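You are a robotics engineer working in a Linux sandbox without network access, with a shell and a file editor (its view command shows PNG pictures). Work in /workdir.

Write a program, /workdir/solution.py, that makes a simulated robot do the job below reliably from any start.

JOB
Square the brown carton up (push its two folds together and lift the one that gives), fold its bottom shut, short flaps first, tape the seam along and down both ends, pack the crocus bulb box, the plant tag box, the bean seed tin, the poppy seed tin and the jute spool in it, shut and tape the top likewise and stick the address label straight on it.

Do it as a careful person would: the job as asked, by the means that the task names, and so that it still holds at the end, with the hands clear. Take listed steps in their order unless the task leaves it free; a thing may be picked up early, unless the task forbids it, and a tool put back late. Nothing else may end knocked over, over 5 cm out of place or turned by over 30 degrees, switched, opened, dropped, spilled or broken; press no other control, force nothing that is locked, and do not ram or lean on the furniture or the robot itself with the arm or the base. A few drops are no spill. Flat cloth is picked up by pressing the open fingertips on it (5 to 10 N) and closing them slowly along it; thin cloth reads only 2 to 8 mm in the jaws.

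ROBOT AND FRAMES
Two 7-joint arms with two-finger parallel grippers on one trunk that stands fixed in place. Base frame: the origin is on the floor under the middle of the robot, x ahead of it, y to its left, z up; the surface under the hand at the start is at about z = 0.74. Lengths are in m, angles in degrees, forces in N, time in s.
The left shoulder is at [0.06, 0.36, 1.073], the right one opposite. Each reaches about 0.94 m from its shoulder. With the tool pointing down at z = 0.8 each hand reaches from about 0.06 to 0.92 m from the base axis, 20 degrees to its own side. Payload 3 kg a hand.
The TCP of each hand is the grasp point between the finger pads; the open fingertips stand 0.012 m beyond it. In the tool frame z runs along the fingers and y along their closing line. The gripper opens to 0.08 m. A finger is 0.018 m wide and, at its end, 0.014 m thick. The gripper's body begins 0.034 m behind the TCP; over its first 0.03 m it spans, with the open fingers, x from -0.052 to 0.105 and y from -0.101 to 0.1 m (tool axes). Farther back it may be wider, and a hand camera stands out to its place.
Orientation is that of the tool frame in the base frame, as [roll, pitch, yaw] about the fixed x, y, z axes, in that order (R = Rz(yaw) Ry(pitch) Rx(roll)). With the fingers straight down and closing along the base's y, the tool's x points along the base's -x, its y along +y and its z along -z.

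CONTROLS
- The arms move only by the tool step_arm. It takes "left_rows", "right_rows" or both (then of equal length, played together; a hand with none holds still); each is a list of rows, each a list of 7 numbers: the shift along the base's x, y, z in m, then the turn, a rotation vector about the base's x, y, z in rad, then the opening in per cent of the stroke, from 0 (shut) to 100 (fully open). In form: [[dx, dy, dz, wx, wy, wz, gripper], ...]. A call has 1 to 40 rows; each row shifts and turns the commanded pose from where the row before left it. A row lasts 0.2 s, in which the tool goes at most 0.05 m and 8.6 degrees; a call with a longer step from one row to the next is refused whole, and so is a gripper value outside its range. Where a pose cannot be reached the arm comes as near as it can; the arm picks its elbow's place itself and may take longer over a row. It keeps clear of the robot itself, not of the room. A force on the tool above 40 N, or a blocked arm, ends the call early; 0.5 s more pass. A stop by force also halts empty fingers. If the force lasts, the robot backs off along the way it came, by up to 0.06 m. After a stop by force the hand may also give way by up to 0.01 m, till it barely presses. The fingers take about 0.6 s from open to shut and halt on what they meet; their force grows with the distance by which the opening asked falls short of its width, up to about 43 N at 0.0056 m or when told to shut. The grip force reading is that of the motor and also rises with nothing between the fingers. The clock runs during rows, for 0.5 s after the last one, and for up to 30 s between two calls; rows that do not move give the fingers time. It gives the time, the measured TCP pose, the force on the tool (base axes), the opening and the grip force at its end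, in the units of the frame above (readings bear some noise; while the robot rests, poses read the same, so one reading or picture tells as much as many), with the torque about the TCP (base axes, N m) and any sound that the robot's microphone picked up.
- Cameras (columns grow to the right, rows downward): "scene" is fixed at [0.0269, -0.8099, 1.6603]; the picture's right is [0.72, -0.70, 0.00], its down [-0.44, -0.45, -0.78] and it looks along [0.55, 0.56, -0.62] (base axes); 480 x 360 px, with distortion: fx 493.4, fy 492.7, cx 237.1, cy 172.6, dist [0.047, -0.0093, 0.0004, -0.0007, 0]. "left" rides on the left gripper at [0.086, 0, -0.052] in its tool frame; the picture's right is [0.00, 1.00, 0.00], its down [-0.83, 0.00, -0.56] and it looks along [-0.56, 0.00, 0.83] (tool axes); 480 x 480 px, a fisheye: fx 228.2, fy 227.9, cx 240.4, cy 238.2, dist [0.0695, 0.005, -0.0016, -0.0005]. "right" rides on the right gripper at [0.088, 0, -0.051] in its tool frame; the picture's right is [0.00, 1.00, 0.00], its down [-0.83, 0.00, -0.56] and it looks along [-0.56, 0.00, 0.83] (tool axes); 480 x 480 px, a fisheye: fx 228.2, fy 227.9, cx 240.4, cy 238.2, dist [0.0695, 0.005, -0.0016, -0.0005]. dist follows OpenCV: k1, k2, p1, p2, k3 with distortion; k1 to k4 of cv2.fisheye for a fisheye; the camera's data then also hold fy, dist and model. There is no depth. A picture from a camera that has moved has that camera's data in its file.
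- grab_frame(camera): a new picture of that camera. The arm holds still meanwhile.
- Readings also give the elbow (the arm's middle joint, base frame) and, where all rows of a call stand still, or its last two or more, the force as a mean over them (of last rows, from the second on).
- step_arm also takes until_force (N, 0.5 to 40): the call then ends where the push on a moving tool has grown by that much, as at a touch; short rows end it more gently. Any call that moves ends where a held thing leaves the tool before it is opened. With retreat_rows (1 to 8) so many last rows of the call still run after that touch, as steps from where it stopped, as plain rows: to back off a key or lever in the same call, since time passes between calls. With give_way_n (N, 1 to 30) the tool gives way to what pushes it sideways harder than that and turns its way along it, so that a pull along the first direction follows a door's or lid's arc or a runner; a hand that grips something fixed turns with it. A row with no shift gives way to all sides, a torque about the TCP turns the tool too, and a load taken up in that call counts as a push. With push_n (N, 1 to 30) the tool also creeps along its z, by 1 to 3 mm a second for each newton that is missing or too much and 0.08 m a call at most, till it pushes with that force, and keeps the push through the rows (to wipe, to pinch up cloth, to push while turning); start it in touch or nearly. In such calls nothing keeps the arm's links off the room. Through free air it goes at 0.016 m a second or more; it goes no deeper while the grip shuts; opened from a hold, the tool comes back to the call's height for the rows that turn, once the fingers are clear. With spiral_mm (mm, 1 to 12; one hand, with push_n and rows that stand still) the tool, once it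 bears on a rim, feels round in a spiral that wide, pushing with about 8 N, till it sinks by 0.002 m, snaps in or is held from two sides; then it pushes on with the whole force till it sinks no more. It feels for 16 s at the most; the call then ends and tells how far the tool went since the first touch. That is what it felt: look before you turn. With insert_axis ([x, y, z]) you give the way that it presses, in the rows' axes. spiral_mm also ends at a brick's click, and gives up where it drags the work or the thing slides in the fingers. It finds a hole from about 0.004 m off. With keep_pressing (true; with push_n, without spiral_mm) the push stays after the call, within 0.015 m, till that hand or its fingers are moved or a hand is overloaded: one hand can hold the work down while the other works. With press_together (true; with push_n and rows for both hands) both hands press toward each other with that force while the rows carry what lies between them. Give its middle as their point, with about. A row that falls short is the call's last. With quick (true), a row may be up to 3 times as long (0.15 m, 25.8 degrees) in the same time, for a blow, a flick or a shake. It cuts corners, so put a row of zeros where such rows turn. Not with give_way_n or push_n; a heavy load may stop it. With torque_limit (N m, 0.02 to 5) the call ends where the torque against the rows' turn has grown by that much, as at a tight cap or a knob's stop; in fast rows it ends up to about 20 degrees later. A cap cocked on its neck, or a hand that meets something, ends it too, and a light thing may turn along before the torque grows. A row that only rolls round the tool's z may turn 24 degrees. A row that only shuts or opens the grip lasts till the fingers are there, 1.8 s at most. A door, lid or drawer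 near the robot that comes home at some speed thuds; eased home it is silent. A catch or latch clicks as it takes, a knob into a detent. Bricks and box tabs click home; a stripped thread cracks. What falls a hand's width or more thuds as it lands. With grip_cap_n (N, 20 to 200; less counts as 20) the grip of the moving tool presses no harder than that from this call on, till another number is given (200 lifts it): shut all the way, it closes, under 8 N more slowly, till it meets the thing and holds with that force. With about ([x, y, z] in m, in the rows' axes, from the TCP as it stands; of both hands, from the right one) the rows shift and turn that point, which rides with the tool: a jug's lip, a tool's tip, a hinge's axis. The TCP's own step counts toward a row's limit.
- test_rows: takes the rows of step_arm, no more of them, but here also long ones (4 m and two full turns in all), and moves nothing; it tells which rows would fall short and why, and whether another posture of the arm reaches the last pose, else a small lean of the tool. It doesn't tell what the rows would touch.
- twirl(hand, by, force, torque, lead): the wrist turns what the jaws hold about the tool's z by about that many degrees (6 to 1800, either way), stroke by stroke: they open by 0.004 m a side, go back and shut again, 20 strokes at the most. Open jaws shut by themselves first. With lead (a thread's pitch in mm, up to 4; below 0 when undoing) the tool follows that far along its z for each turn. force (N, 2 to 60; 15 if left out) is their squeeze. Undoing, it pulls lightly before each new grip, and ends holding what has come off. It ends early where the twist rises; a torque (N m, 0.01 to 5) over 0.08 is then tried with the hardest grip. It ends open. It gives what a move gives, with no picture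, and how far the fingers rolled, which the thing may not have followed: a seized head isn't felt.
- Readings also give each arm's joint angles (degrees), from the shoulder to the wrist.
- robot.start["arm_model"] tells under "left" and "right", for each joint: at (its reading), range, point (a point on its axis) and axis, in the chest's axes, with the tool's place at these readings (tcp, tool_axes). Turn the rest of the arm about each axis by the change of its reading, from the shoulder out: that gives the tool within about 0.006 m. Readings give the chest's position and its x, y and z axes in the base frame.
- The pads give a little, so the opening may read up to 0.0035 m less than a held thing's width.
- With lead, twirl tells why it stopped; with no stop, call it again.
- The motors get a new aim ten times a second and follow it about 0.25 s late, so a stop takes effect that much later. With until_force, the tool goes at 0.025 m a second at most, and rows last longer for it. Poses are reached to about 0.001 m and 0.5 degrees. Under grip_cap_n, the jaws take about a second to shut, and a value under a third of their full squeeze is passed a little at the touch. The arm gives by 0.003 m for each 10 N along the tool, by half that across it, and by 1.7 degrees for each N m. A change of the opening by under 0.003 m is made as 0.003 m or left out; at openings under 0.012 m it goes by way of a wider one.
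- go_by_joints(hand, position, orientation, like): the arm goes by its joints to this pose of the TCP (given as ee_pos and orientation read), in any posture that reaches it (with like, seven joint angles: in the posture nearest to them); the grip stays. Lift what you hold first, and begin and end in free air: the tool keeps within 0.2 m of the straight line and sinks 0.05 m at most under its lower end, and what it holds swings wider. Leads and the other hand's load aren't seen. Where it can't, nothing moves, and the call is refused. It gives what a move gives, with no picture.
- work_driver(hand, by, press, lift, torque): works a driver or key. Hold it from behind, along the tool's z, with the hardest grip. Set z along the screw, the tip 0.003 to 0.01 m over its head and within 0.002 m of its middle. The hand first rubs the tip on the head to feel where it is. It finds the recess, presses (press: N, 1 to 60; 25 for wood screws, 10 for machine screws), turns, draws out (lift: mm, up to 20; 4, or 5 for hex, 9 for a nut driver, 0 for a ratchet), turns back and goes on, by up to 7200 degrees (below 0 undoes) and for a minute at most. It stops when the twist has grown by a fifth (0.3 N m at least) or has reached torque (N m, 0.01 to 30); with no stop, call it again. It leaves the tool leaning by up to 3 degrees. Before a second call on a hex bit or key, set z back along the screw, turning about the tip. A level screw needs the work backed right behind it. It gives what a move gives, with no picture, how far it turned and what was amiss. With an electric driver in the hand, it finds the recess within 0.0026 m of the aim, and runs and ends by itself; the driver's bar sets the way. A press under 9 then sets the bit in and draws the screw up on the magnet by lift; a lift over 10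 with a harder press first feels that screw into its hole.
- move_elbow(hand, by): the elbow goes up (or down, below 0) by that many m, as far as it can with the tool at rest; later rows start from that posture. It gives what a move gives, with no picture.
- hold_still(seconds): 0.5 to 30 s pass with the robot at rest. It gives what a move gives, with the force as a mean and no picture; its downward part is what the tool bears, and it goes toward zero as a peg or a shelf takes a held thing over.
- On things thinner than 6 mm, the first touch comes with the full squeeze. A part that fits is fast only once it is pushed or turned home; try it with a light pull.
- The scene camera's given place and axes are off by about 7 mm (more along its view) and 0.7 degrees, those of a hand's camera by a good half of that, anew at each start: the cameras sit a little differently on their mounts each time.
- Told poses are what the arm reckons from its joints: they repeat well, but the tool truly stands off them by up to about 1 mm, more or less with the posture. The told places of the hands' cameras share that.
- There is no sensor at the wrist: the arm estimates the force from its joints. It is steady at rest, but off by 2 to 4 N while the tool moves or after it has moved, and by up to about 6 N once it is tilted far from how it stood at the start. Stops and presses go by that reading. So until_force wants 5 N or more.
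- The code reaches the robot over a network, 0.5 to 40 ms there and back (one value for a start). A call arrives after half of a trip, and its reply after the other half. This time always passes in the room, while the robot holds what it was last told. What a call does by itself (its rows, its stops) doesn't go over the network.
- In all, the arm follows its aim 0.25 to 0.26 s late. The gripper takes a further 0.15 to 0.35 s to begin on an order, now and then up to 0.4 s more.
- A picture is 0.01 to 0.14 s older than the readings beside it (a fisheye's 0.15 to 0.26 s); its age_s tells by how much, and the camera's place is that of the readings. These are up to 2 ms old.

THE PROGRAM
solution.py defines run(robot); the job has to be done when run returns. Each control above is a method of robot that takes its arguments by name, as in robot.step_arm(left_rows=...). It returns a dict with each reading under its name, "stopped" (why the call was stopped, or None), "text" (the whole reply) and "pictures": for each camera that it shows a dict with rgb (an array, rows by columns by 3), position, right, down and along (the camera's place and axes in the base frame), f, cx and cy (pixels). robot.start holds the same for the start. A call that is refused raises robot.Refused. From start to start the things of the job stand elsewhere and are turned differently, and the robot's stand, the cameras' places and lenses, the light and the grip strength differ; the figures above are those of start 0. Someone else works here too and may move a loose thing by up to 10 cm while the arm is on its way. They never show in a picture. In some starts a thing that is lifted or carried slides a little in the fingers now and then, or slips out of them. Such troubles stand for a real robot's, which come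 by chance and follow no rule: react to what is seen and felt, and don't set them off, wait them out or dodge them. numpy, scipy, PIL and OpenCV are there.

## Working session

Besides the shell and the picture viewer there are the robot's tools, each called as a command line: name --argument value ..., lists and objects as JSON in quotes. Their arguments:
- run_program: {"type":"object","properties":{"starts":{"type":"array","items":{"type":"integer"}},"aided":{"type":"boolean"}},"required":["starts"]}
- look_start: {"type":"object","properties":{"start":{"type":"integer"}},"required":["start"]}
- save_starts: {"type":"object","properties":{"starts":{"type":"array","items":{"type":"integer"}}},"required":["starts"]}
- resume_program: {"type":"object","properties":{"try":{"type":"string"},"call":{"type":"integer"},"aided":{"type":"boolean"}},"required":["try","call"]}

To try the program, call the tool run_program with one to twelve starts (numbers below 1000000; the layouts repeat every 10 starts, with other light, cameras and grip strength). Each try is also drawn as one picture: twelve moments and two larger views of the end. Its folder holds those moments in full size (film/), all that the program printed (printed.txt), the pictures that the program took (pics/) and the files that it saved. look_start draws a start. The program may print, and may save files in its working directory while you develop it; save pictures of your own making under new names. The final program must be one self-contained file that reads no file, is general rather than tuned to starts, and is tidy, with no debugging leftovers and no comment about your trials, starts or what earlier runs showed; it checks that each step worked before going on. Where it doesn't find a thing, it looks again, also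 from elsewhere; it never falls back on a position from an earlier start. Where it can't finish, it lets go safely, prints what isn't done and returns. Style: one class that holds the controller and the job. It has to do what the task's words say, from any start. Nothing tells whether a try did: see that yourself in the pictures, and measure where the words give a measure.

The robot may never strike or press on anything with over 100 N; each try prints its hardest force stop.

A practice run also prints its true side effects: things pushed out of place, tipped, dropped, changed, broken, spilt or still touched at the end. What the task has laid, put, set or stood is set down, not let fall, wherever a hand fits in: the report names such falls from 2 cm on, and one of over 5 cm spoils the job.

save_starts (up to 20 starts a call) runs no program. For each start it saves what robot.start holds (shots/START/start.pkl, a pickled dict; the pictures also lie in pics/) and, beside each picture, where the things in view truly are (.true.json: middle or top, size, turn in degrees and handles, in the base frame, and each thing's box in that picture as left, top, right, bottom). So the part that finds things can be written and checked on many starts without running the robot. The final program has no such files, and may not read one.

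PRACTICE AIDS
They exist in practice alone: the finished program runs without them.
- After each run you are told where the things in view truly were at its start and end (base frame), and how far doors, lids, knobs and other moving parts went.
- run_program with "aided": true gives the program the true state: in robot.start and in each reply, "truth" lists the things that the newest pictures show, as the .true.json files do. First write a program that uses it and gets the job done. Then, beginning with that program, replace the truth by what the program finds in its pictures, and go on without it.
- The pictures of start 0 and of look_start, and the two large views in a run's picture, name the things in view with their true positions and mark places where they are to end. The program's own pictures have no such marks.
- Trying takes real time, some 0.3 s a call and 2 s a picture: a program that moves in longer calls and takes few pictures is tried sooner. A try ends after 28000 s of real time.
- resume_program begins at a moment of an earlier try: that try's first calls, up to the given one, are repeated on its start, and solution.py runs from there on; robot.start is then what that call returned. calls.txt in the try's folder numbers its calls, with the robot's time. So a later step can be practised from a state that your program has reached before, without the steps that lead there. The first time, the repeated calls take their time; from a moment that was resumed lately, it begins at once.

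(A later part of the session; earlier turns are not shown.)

```bash
cd /workdir; sed -n 1,360p src/e_job.py
```

```text
    # ---------------------------------------------------------------- choosing places

    def surroundings(self, but=None):
        parts = gun_parts(self.gun) + feeder_parts(self.label)
        for name, good in self.goods.items():
            if name != but:
                parts += good_parts(good)
        return parts

    def clearest(self, places, points_at):
        """Of these places, in order of liking, the one where the points stay clearest of things."""
        reliefs = [relief(self.surroundings(), margin) for margin in (0.004, 0.012, 0.024)]
        return min(places, key=lambda place: [hits(points_at(place)) for hits in reliefs])

    @staticmethod
    def footprint(thing, low, high):
        return (axes(thing)[0] + UP * 0.002
                + filled((*low, 0), (*high, 0)) @ about(UP, thing.yaw).T)

    def choose_place(self):
        """Where the carton is worked on: on the table, clear of things, in reach of both arms."""
        x = max(0.64, self.table_edge + 0.10)
        y = -0.14 + 1.3 * (x - 0.64)
        places = [SimpleNamespace(x=x, y=y + aside, yaw=TAPING_YAW)
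                  for aside in (0, 0.02, -0.02, 0.04, 0.06, -0.04, 0.08)]
        self.place = self.clearest(places, lambda place: self.footprint(place, (-0.14, -0.09),
                                                                        (0.14, 0.09)))

    # ---------------------------------------------------------------- squaring up

    def slide_blank(self):
        """Slides the flat carton, under both hands, to where its folds are free to take."""
        blank = self.carton
        nearer = np.clip(0.65 - blank.x, -0.09, 0)

        def pressing(at, height=0.004):
            foot, along, ahead = axes(at)
            return {hand: tips_at(foot - along * side * 0.13 + ahead * nearer + UP * height,
                                  pointing(-UP, -along * side), 100) for hand, side in SIDE.items()}

        def room(at):
            poses = [pose for angle in (2, 46, 55) for pose in self.on_folds(at, angle, -0.008).values()]
            return np.vstack([self.footprint(at, (-0.185, -0.125), (0.185, 0.125)),
                              *map(hand_points, poses)])

        x = max(0.645, self.table_edge + 0.12)
        places = [altered(blank, x=x + ahead, y=-0.17 + aside, yaw=-85.0)
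                  for ahead in (0, 0.03) for aside in sorted(np.arange(-9, 10) / 100, key=abs)]
        if abs(blank.x - x) < 0.04 and abs(blank.y + 0.17) < 0.09 and abs(blank.yaw + 85) < 9:
            places.insert(0, blank)
        goal = self.clearest(places, room)
        if goal is blank:
            return
        self.hop(pressing(blank, 0.04), 0.25)
        self.move(pressing(blank), speed=0.008)
        self.move(*(pressing(blend(blank, goal, share)) for share in steps(0, 1, 0.2)),
                  speed=0.012, turning=3)
        self.move(pressing(goal, 0.03), speed=0.01)
        self.see_carton(goal)

    @staticmethod
    def on_folds(tube, angle, squeeze):
        """Both hands at the folds of a lying tube that they have sheared to that angle. They lean
        back as the walls rise, and the left one climbs to keep its camera off the table."""
        foot, along, _ = axes(tube)
        right_fold = foot + along * (LONG + WIDE * cosd(tube.shear)) / 2
        left_fold = right_fold - along * (LONG + WIDE * cosd(angle))

        turn = leaning(-along, np.interp(angle, (35, 55, 70, 100), (0, 24, 28, 52)), -along)
        height = np.interp(angle, (35, 55, 66, 78, 100), (0.002, 0.010, 0.013, 0.028, 0.053))
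        push = squeeze - CARD * sind(angle) + max(0, height - 0.004) * cosd(angle) / sind(angle)
        left = (left_fold + along * push + UP * height - turn @ (-HALF_FINGER, 0, TIP), turn, 70)

        turn = leaning(along, np.interp(angle, (28, 62), (0, 25)), along)
        contact = (right_fold + along * (CARD * sind(angle) - squeeze)
                   + UP * (0.005 + WIDE * sind(angle - 2)))
        depth = min(0.012, 0.003 + 0.045 * sind(angle))
        return {LEFT: left, RIGHT: (contact - turn @ (-HALF_FINGER, 0, TIP - depth), turn, 70)}

    def open_tube(self):
        """Pushes the folds together, lifts the right one, and bends the creases past square."""
        if self.carton.shear < 10:
            self.slide_blank()
        tube = self.carton
        first = max(2.0, tube.shear)

        def at(angle):
            return self.on_folds(tube, angle, np.interp(angle, (8, 25, 55), (0.0148, 0.006, 0.002)))

        ready = self.on_folds(tube, first, -0.008)
        self.hop(shifted(ready, UP * 0.08), 0.25)
        self.approach(ready)
        self.move(at(first), *map(at, steps(first, max(first, 15), 2)), speed=0.005)
        self.move(*map(at, steps(max(first, 15), 100, 4)), speed=0.012, turning=4)
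        self.wait(5)
        self.move(*(self.on_folds(tube, angle, -0.001) for angle in steps(100, 50, 5)),
                  self.on_folds(tube, 50, -0.012), speed=0.014, turning=5)
        foot, along, _ = axes(tube)
        x, y, _ = foot + along * (0.036 + WIDE * (cosd(tube.shear) - cosd(56)) / 2)
        self.see_carton(altered(tube, x=x, y=y, shear=56.0))

    def stand_up(self):
        """Pinches the upper bottom flap and tips the tube onto its top end."""
        tube = self.carton
        foot, along, ahead = axes(tube)
        depth = WIDE * sind(tube.shear) + 2 * CARD
        pivot = foot + ahead * HALF_TUBE
        pinch = foot - ahead * (HALF_TUBE - 0.012) + UP * (depth - CARD / 2)
        fingers = (ahead * cosd(25) - along * sind(25)) * cosd(6) - UP * sind(6)
        turn = pointing(fingers, np.cross(UP, fingers))
        goal = self.clearest([altered(tube, stance=UPRIGHT, x=self.place.x, y=self.place.y - aside)
                              for aside in (0.02, 0.04, 0.06)],
                             lambda at: self.footprint(at, (-0.17, -0.08), (0.17, 0.08)))
        back = axes(goal)[0] - ahead * depth / 2 - pivot

        def tipped(angle, lift=0.003):
            return {RIGHT: (pivot + back * sind(angle) + about(-along, angle) @ (pinch - pivot)
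                            + UP * lift, about(-along, angle * 87 / 90) @ turn, 0)}

        taking = {RIGHT: (pinch, turn, 60)}
        self.travel({**self.parked(LEFT), RIGHT: (np.array([0.48, -0.36, 1.05]), DOWN, 60)},
                    shifted(taking, UP * 0.12 - fingers * 0.07), shifted(taking, -fingers * 0.05))
        self.approach(taking)
        self.take("bottom flap", 0.0015, 0.006, RIGHT)
        self.move(*map(tipped, steps(0, 90, 4)), tipped(90, -0.001), speed=0.02, turning=4.1)
        self.grip(35, RIGHT)
        self.move(shifted(self.here(RIGHT), UP * 0.05), speed=0.02)
        self.see_carton(goal)

    @staticmethod
    def pinch_pose(carton, name, camera, offset, lean, opening):
        """A hand on the edge of a flap, off its middle and leaning toward the camera's side."""
        hinge, out = flap_hinge(carton, name)
        along, _ = flap_axes(out, getattr(carton, name))
        return (hinge + camera * offset + along * (FLAP - 0.012),
                pointing(-along * cosd(lean) - camera * sind(lean), camera), opening)

    def on_long_flaps(self, carton, lift=0.0, opening=0):
        """Each hand on one long flap, at opposite ends so that the hands pass each other."""
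        along = axes(carton)[1]
        lean = np.interp(0.16 - WIDE * cosd(carton.shear), (0.04, 0.13), (33, 0))
        return shifted({hand: self.pinch_pose(carton, hand, -along * side, 0.08, lean, opening)
                        for hand, side in SIDE.items()}, UP * lift)

    def guide(self, *phases):
        """Pinches both long flaps, and takes the carton through these phases. Each gives what is
        to change, and for how many seconds that is held."""
        carton = self.carton
        taking = self.on_long_flaps(carton, 0, 45)
        self.hop(drawn_back(taking, 0.045), carton_top(carton)[2] - TABLE + 0.15)
        self.approach(taking)
        self.take("long flap", 0.0015, 0.006, LEFT, RIGHT)
        for changes, seconds in phases:
            goal = altered(carton, **changes)
            lift = 0.0 if "left" in changes else 0.003
            count = max(abs(getattr(goal, key) - getattr(carton, key)) for key in changes) / 5
            self.move(*(self.on_long_flaps(blend(carton, goal, share), lift)
                        for share in [0, *steps(0, 1, 1 / max(count, 1))]), speed=0.013, turning=5)
            if seconds:
                self.wait(seconds)
            carton = goal
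        self.move(self.on_long_flaps(carton), speed=0.005)
        self.grip(40, LEFT, RIGHT)
        self.move(drawn_back(self.aim, 0.045), speed=0.02)
        self.see_carton(carton)

    def square_tube(self):
        """Shears the walls until they stay square, turns the tube into its place, and bends the
        long flaps outward so that the short ones can be reached."""
        self.guide(({"left": 0.0, "right": 0.0}, 0), ({"shear": 134.0}, 25), ({"shear": 90.0}, 0),
                   ({**vars(self.place), "yaw": FOLDING_YAW}, 0),
                   ({"left": -62.0, "right": -62.0}, 5), ({"left": -34.0, "right": -34.0}, 0))

    def raise_long_flaps(self):
        """Brings the long flaps upright: pushed from so low, they would lift the carton."""
        self.guide(({"left": 9.0, "right": 9.0}, 10), ({"left": 0.0, "right": 0.0}, 0),
                   (vars(self.place), 0))

    # ---------------------------------------------------------------- folding

    @staticmethod
    def push_pose(carton, name, angle, radius, lean, opening, gap=0.0, face=1):
        """A hand whose fingertips push a flap on its outer face, or on its inner one (-1)."""
        hinge, out = flap_hinge(carton, name)
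        along, normal = flap_axes(out, angle)
        point = hinge + along * radius + face * normal * (CARD / 2 + gap)
        return tips_on(point, face * normal, leaning(out, lean, out), opening)

    def fold_short_flaps(self):
        """Folds both short flaps in at once, and holds them far past shut so that they stay down."""
        carton = self.carton
        first = min(carton.near, carton.far)

        def at(angle, gap=0.0):
            radius = np.interp(angle, (50, 125, 155), (0.058, 0.040, 0.034))
            lean = np.interp(angle, (0, 70, 125), (0, 14, 4))
            return {hand: self.push_pose(carton, name, angle, radius, lean, 0, gap)
                    for hand, name in ((LEFT, "near"), (RIGHT, "far"))}

        self.travel(self.raised(at(first, 0.018), carton_top(carton)[2] - TABLE + 0.16))
        self.move(at(first, 0.018), speed=0.025)
        self.move(*map(at, [first, *steps(first, 120, 8)]), speed=0.01)
        self.move(*map(at, steps(120, 158, 5)), speed=0.004, until_force=24); self.peek('laid')
        self.wait(15)
        self.move(*map(at, steps(150, 80, 10)), speed=0.01)
        self.see_carton(altered(carton, near=88.0, far=88.0, left=-40.0, right=-40.0))

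    def fold_long_flaps(self):
        """Folds both long flaps over the short ones, and holds them shut until they lean in."""
        carton = self.carton
        first = min(carton.left, carton.right)

        def at(angle, gap=0.0):
            return {hand: self.push_pose(carton, hand, angle, 0.058, 35, 80, gap) for hand in SIDE}

        self.hop(at(first, 0.02), carton_top(carton)[2] - TABLE + 0.12)
        self.move(*map(at, [first, *steps(first, 30, 8)]), speed=0.009)
        self.move(*map(at, steps(30, 90, 8)), at(90, -0.003), speed=0.009)
        self.wait(12)
        self.move(*map(at, steps(90, 45, 8)), speed=0.01)
        self.see_carton(altered(carton, left=53.0, right=53.0, near=89.0, far=89.0))

    # ---------------------------------------------------------------- taping

    @staticmethod
    def gun_grip(gun, opening):
        return axes(gun)[0] + UP * GUN_GRIP_HEIGHT, about(UP, gun.yaw) @ DOWN, opening

    @staticmethod
    def roller_at(place, turn):
        return place + turn @ ROLLER

    def take_gun(self):
        self.hop(self.raised({RIGHT: self.gun_grip(self.gun, 100)}, 0.23), 0.25)
        self.see_gun()
        self.travel(shifted({RIGHT: self.gun_grip(self.gun, 100)}, UP * 0.07))
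        self.see_gun()
        taking = {RIGHT: self.gun_grip(self.gun, 70)}
        self.travel(shifted(taking, UP * 0.05))
        self.approach(taking)
        self.take("tape gun's handle", 0.018, 0.027, RIGHT)
        self.loads[RIGHT] = self.gun_grip(self.gun_home, 0)

    def return_gun(self):
        self.put_down(RIGHT, self.loads[RIGHT])
        self.gun = self.gun_home

    def hold_aside(self, carton, ahead):
        """The left hand presses on the left rim of the shut carton, out of the seam's way."""
        _, along, left = axes(carton)
        holding = {LEFT: tips_on(carton_top(carton) + left * 0.06 + along * ahead - UP * 0.009,
                                 UP, leaning(left, 23, left), 90)}
        self.travel(shifted(holding, left * 0.06 + UP * 0.07), shifted(holding, UP * 0.03))
        self.move(holding, speed=0.007)

    def let_go_aside(self, carton):
        self.move(shifted(self.here(LEFT), UP * 0.03), speed=0.008)
        self.travel(shifted(self.here(LEFT), axes(carton)[2] * 0.1 + UP * 0.06), self.parked(LEFT))

    def tape_seam(self):
        """Runs the gun up the far end, along the seam and down the near end, and cuts the tape."""
        carton = self.carton
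        _, along, left = axes(carton)
        top, end, leg = carton_top(carton), LONG / 2 + CARD, 0.048 if carton.taped else 0.054

        def roller(ahead, height, slope, aside=0.0):
            turn = pointing(left, UP * sind(slope) - along * cosd(slope))
            return {RIGHT: (top + along * ahead + left * aside + UP * height - turn @ ROLLER, turn, 0)}

        def roll(*stops, **pace):
            self.move(*stops, **pace); self.feel()
            return self.heard("rip")

        def give():
            return (self.roller_at(*self.measured(RIGHT)) - self.roller_at(*self.aim[RIGHT][:2])) @ along

        opening = np.interp(min(carton.left, carton.right), (37, 53), (100, 55))
        holding = {LEFT: tips_on(top - along * 0.085 - UP * 0.009, UP, leaning(-along, 20, -along), opening)}
        self.travel(shifted(holding, UP * 0.09))
        self.move(holding, speed=0.007)
        self.take_gun()
        self.move(shifted(self.here(RIGHT), UP * 0.04), speed=0.012)
        self.travel(self.raised(self.here(RIGHT), 0.3), roller(0.12, 0.1, 70, -0.15),
                    roller(end + 0.035, 0.05, 95), speed=0.03)
        self.gunpeek()
        self.move(roller(end + 0.03, -leg, 100), speed=0.02)
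        self.move(roller(end + 0.005, -leg, 100), speed=0.004); self.feel()
        top = top + along * ((self.roller_at(*self.measured(RIGHT)) - top) @ along - end - ROLLER_RADIUS)

        far = roll(roller(end + 0.003, -leg, 100), roller(end + 0.003, 0.0, 100), speed=0.005)
        seam = roll(*(roller(end - 0.004 + 0.007 * cosd(a), 0.007 * sind(a), 100 - a / 3)
                      for a in (30, 60, 90)), speed=0.004)
        seam += roll(roller(0.04, 0.008, 70), speed=0.008)
        self.move(shifted(self.here(LEFT), UP * 0.04), speed=0.008)
        self.move(shifted(self.here(LEFT), left * 0.15 + UP * 0.02))
        self.hold_aside(carton, 0.0)
        seam += roll(roller(0.0, 0.007, 45), roller(0.004 - end, 0.005, 25), speed=0.01)
        seam += roll(roller(-end - 0.007, 0.004, 25), roller(-end - 0.016, -0.002, 25),
                     roller(-end - 0.016, -0.008, 25), speed=0.004)
        wall = -end - 0.011
        for _ in range(8):
            seam += roll(roller(wall, -0.008, 25), speed=0.004)
            if give() < -0.004:
                break
            wall += np.clip(0.0055 + give(), 0.0015, 0.0035)
        near = roll(roller(wall, 0.002 - leg, 25), speed=0.004)
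        for slope in (48, 53, 58, 63):
            self.move(roller(wall - 0.003, -leg, slope), speed=0.005, turning=4); self.feel()
            cut = self.heard("snap")
            if cut:
                break
        print('tape', far, seam, near, cut, slope)
        self.move(roller(-end - 0.04, -leg, slope), speed=0.008)
        self.move(roller(-end - 0.04, 0.06, 70), speed=0.02)
        self.gunpeek()
        self.carton = altered(carton, **dict.fromkeys(FLAPS, 90.0))
        self.seams += bool(far and seam > 5 and near) or 1
        self.let_go_aside(carton)
        self.move(self.raised(self.here(RIGHT), 0.36), speed=0.02)
        self.return_gun()
        self.see_tape()
        self.see_carton(self.carton)

    # ---------------------------------------------------------------- turning over

    def quarter_turn(self, first, last, opening, squeeze):
        """Takes the carton between the fingertips and tips it away from the robot by a quarter
        turn. First and last tell where it is held: ahead of its place, and over the table."""
        carton, goal = self.carton, altered(self.carton, **vars(self.place))

        def holding(share, gap, lift=0.0):
            foot, along, left = axes(blend(carton, goal, share))
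            angle = 90 * share
            point = (foot + along * (first[0] + share * (last[0] - first[0]))
                     + UP * (first[1] * cosd(angle) + last[1] * sind(angle) + lift))
            camera = about(left, angle - 90) @ UP
            return {hand: tips_at(point + left * side * (WIDE / 2 + CARD + gap),
                                  pointing(-left * side, camera), opening)
                    for hand, side in SIDE.items()}

        self.travel(holding(0, 0.07, 0.14), holding(0, 0.03))
        self.move(holding(0, -squeeze), speed=0.006)
        self.move(*(holding(share, -squeeze, 0.008) for share in [0, *steps(0, 1, 1 / 18)]),
                  speed=0.014, turning=5.1)
        self.move(holding(1, -squeeze), speed=0.004)
        self.move(holding(1, 0.03), speed=0.008)
        self.travel(holding(1, 0.07, 0.14))
        return goal

    def tip_on_end(self):
        goal = self.quarter_turn((0.0, 0.15), (0.03, LONG / 2 + CARD), 25, 0.006)
        self.see_carton(altered(goal, stance=ON_END, taped=True, x=goal.x + 0.03 + HALF_TUBE - 0.15 + 0.0,
                                **dict.fromkeys(FLAPS, 0.0)))

    def tip_upright(self):
        goal = self.quarter_turn((-0.085, 0.155), (0.155 - LONG / 2 - CARD, 0.085 + (WALL + CARD) / 2),
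                                 60, 0.010)
        self.see_carton(altered(goal, stance=UPRIGHT))

    # ---------------------------------------------------------------- packing
```

```bash
cd /workdir; sed -n 361,700p src/e_job.py
```

```text
    def spread_long_flaps(self):
        """Bends the long top flaps right down, so that they stay out of the hand's way."""
        carton = self.carton
        first = max(carton.left, carton.right)

        def at(angle, gap=0.0):
            return {hand: self.push_pose(carton, hand, angle, 0.058, 20, 70, gap, face=-1) for hand in SIDE}

        self.hop(shifted(at(first, 0.009), UP * 0.04), 0.26)
        self.move(at(first, 0.009), speed=0.01)
        self.move(*map(at, [*steps(first, -138, 10), *steps(-138, -50, 12)]), speed=0.012)
        self.see_carton(altered(carton, left=-71.0, right=-71.0))

    def shift_carton(self, goal):
        """Moves the open carton over the table by its two short flaps."""
        carton = self.carton

        def holding(at, lift=0.0, opening=0):
            left = axes(at)[2]
            return shifted({hand: self.pinch_pose(at, name, left * SIDE[hand], 0.055, 0, opening)
                            for hand, name in ((LEFT, "near"), (RIGHT, "far"))}, UP * lift)

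        self.hop(holding(carton, 0.05, 35), 0.26)
        self.approach(holding(carton, 0, 35))
        self.take("short flap", 0.0015, 0.006, LEFT, RIGHT)
        self.move(*(holding(blend(carton, goal, share), 0.003) for share in [0, *steps(0, 1, 0.25)]),
                  holding(goal), speed=0.012, turning=3)
        self.grip(35, LEFT, RIGHT)
        self.move(holding(goal, 0.05, 35), speed=0.02)
        self.see_carton(goal)

    @staticmethod
    def grasps(good, awkward, dearest):
        """Ways to take a good from above, each with its cost, its pose, and the good's corners in
        the frame of the hand that has it. Awkward ones only serve to fetch it nearer."""
        tilts = (0, 12, -12) + (24, -24, 36, -36, 48, -48) * awkward
        rolls = (0,) + (10, -10, 20, -20) * awkward
        if good.axis == 2:
            ways = [(spin, 0, good.size[1]) for spin in range(0, 360, 12)]
        elif good.axis == 0:
            ways, tilts, rolls = [(good.yaw + half, 0, good.size[1]) for half in (0, 180)], (-22, -14), (0,)
        else:
            ways = [(good.yaw + quarter * 90, askew, good.size[1 - quarter % 2])
                    for quarter in range(4) for askew in (0, 14, -14) + (28, -28, 42, -42) * awkward]
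        top = axes(good)[0] + UP * (good.size[2] / 2 + 0.003 if good.axis == 0 else good.size[2] - 0.003)
        corners = good_parts(good)[0]
        for (spin, askew, width), tilt, roll in itertools.product(ways, tilts, rolls):
            needed = (width + 2 * HALF_FINGER * abs(sind(askew))) / cosd(askew) + abs(roll) * 0.0004
            cost = abs(tilt) / 8 + abs(askew) / 5 + abs(roll) / 4 + 3 * (width > 0.06) + 0.3 * (1 - cosd(spin))
            if needed < STROKE - 0.008 and cost < dearest:
                square, turn = (about(UP, spin + off) @ DOWN @ about(ACROSS, tilt) @ about(AHEAD, roll)
                                for off in (0, askew))
                place = top - 0.006 * turn[:, 2] * (1, 1, 0) - UP * abs(tilt) * 0.00006
                yield cost, (place, turn, min(100, (needed + 0.024) / STROKE * 100)), (corners - place) @ square

    @staticmethod
    def crossing(hand, good):
        """The cost of reaching over to the other arm's side."""
        return 10 * max(0, -SIDE[hand] * (good.y + 0.05) - 0.05)

    def free_grasps(self, carton, good, hands, margin, awkward, dearest):
        """The grasps that a hand reaches and that are clear of all else, the easiest first."""
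        hits = relief(self.surroundings(but=good.name) + carton_parts(carton), margin)
        plans = [SimpleNamespace(good=good, hand=hand, taking=pose, corners=corners, spot=None,
                                 cost=cost + self.crossing(hand, good))
                 for cost, pose, corners in self.grasps(good, awkward, dearest) for hand in hands]
        for plan in sorted(plans, key=lambda plan: plan.cost):
            place, turn, _ = plan.taking
            if all(in_reach(plan.hand, place + UP * lift, turn) for lift in (0, 0.2)):
                points = hand_points(plan.taking)
                overhang = points[:, 0] - 0.3 * (points[:, 2] - TABLE)
                if (max(overhang) < max(0.89, good.x + 0.045) and not hits(points)
                        and not hits(forearm_points(plan.hand, plan.taking))):
                    yield plan

    def free_spots(self, good, hand):
        """The tins, being low, go to the ends, where the short flaps dip in when they are folded.
        The boxes are stacked on one side, and the spool goes to the other."""
        if good.name.endswith("tin"):
            return [spot for spot in ("near", "far") if not self.spots[spot]]
        stacks = [spot for spot in SIDE if self.spots[spot]
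                  and good.axis is None and self.spots[spot][0].axis is None]
        return stacks or sorted((spot for spot in SIDE if not self.spots[spot]), key=hand.__ne__)

    def delivery(self, carton, hand, spot, corners):
        """The lowest pose in which a hand can hold a good over its spot in the carton."""
        foot, along, left = axes(carton)
        out = {"near": -along, "far": along, "left": left, "right": -left}[spot]
        under = 2 * CARD + sum(good.size[2] for good in self.spots[spot])
        if spot in ("near", "far"):
            turn, room, farthest, lowest = leaning(-out, 10, -out), LONG / 2, 0.059, 0.072
        elif spot == hand:
            turn, room, farthest, lowest = leaning(-out, 14, out), WIDE / 2, 0.036, 0.059
        else:
            turn, room, farthest, lowest = leaning(-out, 3, -out), WIDE / 2, 0.042, 0.068
        points = corners @ turn.T
        return (foot + out * min(farthest, room - 0.008 - max(points @ out))
                + UP * max(lowest, under + 0.002 - min(points[:, 2])), turn, 0)

    def plan_delivery(self, carton, good, hands, margin, dearest=np.inf):
        """The easiest way to pack a good with the carton standing there, or None."""
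        if good.axis == 0:
            return None
        for plan in self.free_grasps(carton, good, hands, margin, False, dearest):
            for spot in self.free_spots(good, plan.hand):
                place, turn, _ = laying = self.delivery(carton, plan.hand, spot, plan.corners)
                if all(in_reach(plan.hand, place + UP * lift, turn) for lift in (0, 0.17)):
                    return altered(plan, laying=laying, spot=spot)
        return None

    @staticmethod
    def setting_down(good, taking):
        """The good as it will stand, and the hand's pose for that. A tin or spool that lies on
        its side is tipped so far that it settles on its end."""
        place, turn, opening = taking
        if good.axis != 0:
            return good, taking
        foot, tip = axes(good)[0], about(turn[:, 1], 62)
        lowest = ((good_parts(good)[0] - foot) @ tip.T)[:, 2].min()
        middle = tip @ (UP * good.size[2] / 2) * (1, 1, 0)
        return (altered(good, size=GOODS[good.name], axis=2),
                (foot + tip @ (place - foot) - middle - UP * lowest, tip @ turn, opening))

    def plan_fetching(self, carton, good, hands, margin, dearest=np.inf):
        """A way to set a good down beside the carton's lane, where it is easy to pack from."""
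        others = self.surroundings(but=good.name) + carton_parts(carton)
        hits, crowds = relief(others, 0.012), relief(others, 0.035)
        rests = [altered(good, x=x, y=y, yaw=good.yaw + spin) for spin in (0, 30, -30, 60, -60)
                 for x in np.arange(self.table_edge + 0.06, 0.78, 0.03)
                 for y in np.arange(-0.62, 0.42, 0.03) if abs(y - self.place.y) > LANE + 0.07]
        rests = [rest for rest in rests if not crowds(good_parts(rest)[0])]
        for plan in itertools.islice(self.free_grasps(carton, good, hands, margin, True, dearest), 8):
            standing, (place, turn, opening) = self.setting_down(good, plan.taking)
            for rest in sorted(rests, key=lambda rest: np.hypot(rest.x - good.x, rest.y - good.y)
                               + self.crossing(plan.hand, rest) + abs(rest.yaw - good.yaw) / 1000):
                spin = about(UP, rest.yaw - good.yaw)
                laying = (axes(rest)[0] + spin @ (place - axes(good)[0]), spin @ turn, opening)
                if (all(in_reach(plan.hand, laying[0] + UP * lift, laying[1]) for lift in (0, 0.2))
                        and not hits(hand_points(laying)) and not hits(forearm_points(plan.hand, laying))):
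                    stood = altered(standing, x=rest.x, y=rest.y, yaw=rest.yaw)
                    if self.plan_delivery(self.open_carton(), stood, SIDE, 0.016, 2):
                        return altered(plan, laying=(*laying[:2], 0), rest=stood)
                    rests.remove(rest)
        return None

    def plan_clearing(self):
        """A way to set aside a good that the carton would stand on or in front of, or None."""
        plans = (self.plan_fetching(self.carton, good, SIDE, margin) for margin in (0.012, 0.004)
                 for good in self.goods.values() if abs(good.y - self.place.y) < LANE)
        return next(filter(None, plans), None)

    def open_carton(self):
        """The carton as it stands when packing begins."""
        return SimpleNamespace(**vars(self.place), shear=90.0, stance=UPRIGHT, taped=True,
                               near=0.0, far=0.0, left=-65.0, right=-65.0)

    def plan_packing(self):
        """Where the carton has to stand for the next move of a good, and that move."""
        carton, home = self.carton, self.open_carton()
        hits = relief(self.surroundings(), 0.008)
        stands = [altered(carton, x=home.x, y=home.y + aside, yaw=home.yaw)
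                  for aside in (0, 0.04, -0.05, 0.09, -0.1, 0.14, -0.15, 0.2, 0.25)]
        stands = [carton] + [stand for stand in stands if not any(
            hits(self.footprint(blend(carton, stand, share), (-0.115, -0.08), (0.115, 0.08)))
            for share in (0.4, 0.7, 1))]
        goods = sorted(self.goods.values(), key=lambda good: -good.size[0] * good.size[1])
        awkward = [good for good in goods if not self.plan_delivery(home, good, SIDE, 0.012)]
        for (margin, dearest), stand in itertools.product(((0.012, 7), (0.012, 30), (0.004, 30), (0, 30)), stands):
            for planner, choice in ((self.plan_delivery, goods), (self.plan_fetching, awkward)):
                for good in choice:
                    plan = planner(stand, good, SIDE, margin, dearest)
                    if plan:
                        return stand, planner, plan
        raise RuntimeError("no hand can get at the " + " or the ".join(self.goods))

    def move_good(self, planner, plan):
        """Takes a close look at a good, plans its move anew, and carries it out."""
        hand, name = plan.hand, plan.good.name
        other = LEFT if hand == RIGHT else RIGHT
        self.hop({**self.parked(other, plan.taking, plan.laying),
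                  **self.raised({hand: (*plan.taking[:2], 100)}, 0.245)}, 0.245)
        self.see_good(name, hand)
        plan = (planner(self.carton, self.goods[name], [hand], 0.008)
                or planner(self.carton, self.goods[name], [hand], 0.0))
        if not plan:
            return
        print(name[:4], hand, plan.spot, round(plan.cost))
        self.hop(shifted({hand: plan.taking}, UP * 0.05, 100), 0.245)
        self.see_good(name, hand)
        shift = axes(self.goods[name])[0] - axes(plan.good)[0]
        if np.linalg.norm(shift) > 0.01:
            return
        self.move(shifted({hand: plan.taking}, shift + UP * 0.04), speed=0.004)
        self.approach(shifted({hand: plan.taking}, shift))
        self.take(name, 0.018, 0.078, hand, force=20)
        self.loads[hand] = plan.taking
        self.put_down(hand, plan.laying)
        if plan.spot:
            self.spots[plan.spot].append(self.goods.pop(name))
        else:
            self.goods[name] = plan.rest

    def clear_lane(self):
        self.move_good(self.plan_fetching, self.plan_clearing())

    def pack_one(self):
        stand, planner, plan = self.plan_packing()
        if stand is self.carton:
            self.move_good(planner, plan)
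            self.see_carton(stand)
        else:
            self.shift_carton(stand)

    # ---------------------------------------------------------------- labelling

    def on_label(self, back, lift, pitch, opening):
        foot, along, left = axes(self.label)
        point = foot - along * (LABEL_LONG / 2 - 0.016 + back) + UP * (LABEL_HEIGHT + lift)
        return {RIGHT: tips_at(point, leaning(-along, 90 - pitch, -left), opening)}

    def room_for_label(self):
        """How far the carton has to go to the left for the wrist to come down at the label."""
        poses = [self.on_label(back, 0, 36, 32)[RIGHT] for back in (0, 0.04)]
        points = np.vstack([hand_points(pose) for pose in poses]
                           + [forearm_points(RIGHT, pose) for pose in poses])
        return min(np.arange(0, 0.21, 0.02), key=lambda aside: relief(
            carton_parts(altered(self.carton, y=self.carton.y + aside)), 0.004)(points))

    def push_aside(self):
        """Pushes the shut carton to the left with the open fingers."""
        carton, aside = self.carton, self.room_for_label() + 0.015
        _, along, left = axes(carton)
        point = carton_top(carton) - left * (WIDE / 2 + CARD) - UP * 0.03
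        pushing = {RIGHT: tips_on(point, -left, pointing(-UP, -left), 100)}
        self.hop({**self.parked(LEFT, pushing[RIGHT]), **shifted(pushing, -left * 0.015)}, 0.2)
        way = unit(left + ACROSS)
        self.move(shifted(pushing, way * aside), speed=0.01)
        self.move(shifted(pushing, way * (aside - 0.015)), speed=0.01)
        x, y, _ = axes(carton)[0] + way * aside
        self.see_carton(altered(carton, x=x, y=y))

    def take_label(self):
        """Pinches the end of the label that stands out from its feeder, and peels it off."""
        pinching = self.on_label
        self.hop({**self.parked(LEFT), **pinching(0.07, 0.15, 60, 100)}, 0.25)
        self.see_label()
        self.travel(pinching(0.04, 0.04, 42, 32), pinching(0.035, 0, 36, 32), speed=0.02)
        self.move(pinching(0, 0, 36, 32), speed=0.008)
        self.move(pinching(0, 0.007, 36, 14), speed=0.003)
        self.move(pinching(0, 0.013, 36, 0), pinching(0, 0.013, 36, 0), speed=0.003, grip_cap_n=200)
        self.move(pinching(-0.01, 0.06, 36, 0), speed=0.006)
        self.move(pinching(-0.01, 0.14, 40, 0), speed=0.012)

    def stick_label(self):
        """Lays the label along the seam, far edge first, frees the finger and presses it down."""
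        carton = self.carton
        _, along, left = axes(carton)
        top = carton_top(carton)

        def laying(slope, lift=0.0, back=0.0, opening=0):
            point = (top + along * (LABEL_LONG / 2 - 0.005 - back) + UP * (0.001 + lift)
                     + 0.076 * (UP * sind(slope) - along * cosd(slope)) + 0.022 * unit(UP - along))
            return {RIGHT: tips_at(point, leaning(-along, 45, -left), opening)}

        aside = about(UP, -10) @ left
        pinning = {LEFT: tips_on(top + along * 0.036 + left * 0.015 - UP * 0.006, UP,
                                 leaning(aside, 42, aside), 0)}
        self.take_label()
        self.travel(laying(55, 0.06), speed=0.025)
        self.move(laying(55), speed=0.01)
        self.move(*map(laying, steps(55, 0, 9)), speed=0.007)
        self.travel(shifted(pinning, left * 0.08 + UP * 0.08), shifted(pinning, UP * 0.025))
        self.move(pinning, speed=0.006)
        self.move(laying(0, 0.003, 0, 12))
        self.move(laying(0, 0.003, 0.03, 12), laying(0, 0.04, 0.05, 12), speed=0.004)
        self.let_go_aside(carton)
        self.see_carton(carton)
        for opening, ahead in itertools.product((8, 55), (0.0, 0.04, -0.04)):
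            pressing = {RIGHT: tips_at(top + along * ahead - UP * 0.004, pointing(-UP, -along), opening)}
            self.hop({**self.parked(LEFT), **shifted(pressing, UP * 0.025)}, top[2] - TABLE + 0.04)
            self.move(pressing, speed=0.007)
        self.see_carton(carton)
        self.labelled = True

    # ---------------------------------------------------------------- the job

    def turn_for_folding(self):
        self.shift_carton(altered(self.carton, **{**vars(self.place), "yaw": FOLDING_YAW}))

    def next_step(self):
        """The step that the carton's present state calls for."""
        carton = self.carton
        if carton.stance == LYING and carton.shear < 10 and self.plan_clearing():
            return self.clear_lane
        if carton.stance == LYING:
            return self.open_tube if carton.shear < 45 else self.stand_up
        if carton.stance == ON_END:
            return self.tip_upright
        if self.seams == 2:
            return self.push_aside if self.room_for_label() else self.stick_label
        if self.seams == 1 and not carton.taped:
            return self.tip_on_end
        if self.seams == 1 and self.goods:
            return self.spread_long_flaps if max(carton.left, carton.right) > -50 else self.pack_one
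        if min(carton.near, carton.far) < 78:
            if abs(carton.yaw - FOLDING_YAW) > 10 or abs(carton.shear - 90) > 6:
                return self.turn_for_folding if self.seams else self.square_tube
            return self.fold_short_flaps
        if min(carton.left, carton.right) < -20:
            return self.raise_long_flaps
        return self.fold_long_flaps if min(carton.left, carton.right) < 28 else self.tape_seam

    def recover(self):
        for hand in (RIGHT, LEFT):
            self.withdraw(hand)
        self.see_carton(self.carton)
        self.see_all()

    def work(self):
        if self.carton is None:
            self.survey()
        done = []
        while not self.labelled:
            step = self.next_step()
            done.append((step.__name__, self.seams, len(self.goods)))
            if done.count(done[-1]) > 7:
                break
            try:
                step()
            except RuntimeError as mishap:
                print(mishap); self.mishap()
                self.recover()


def run(robot):
    Packer(robot).work()
```

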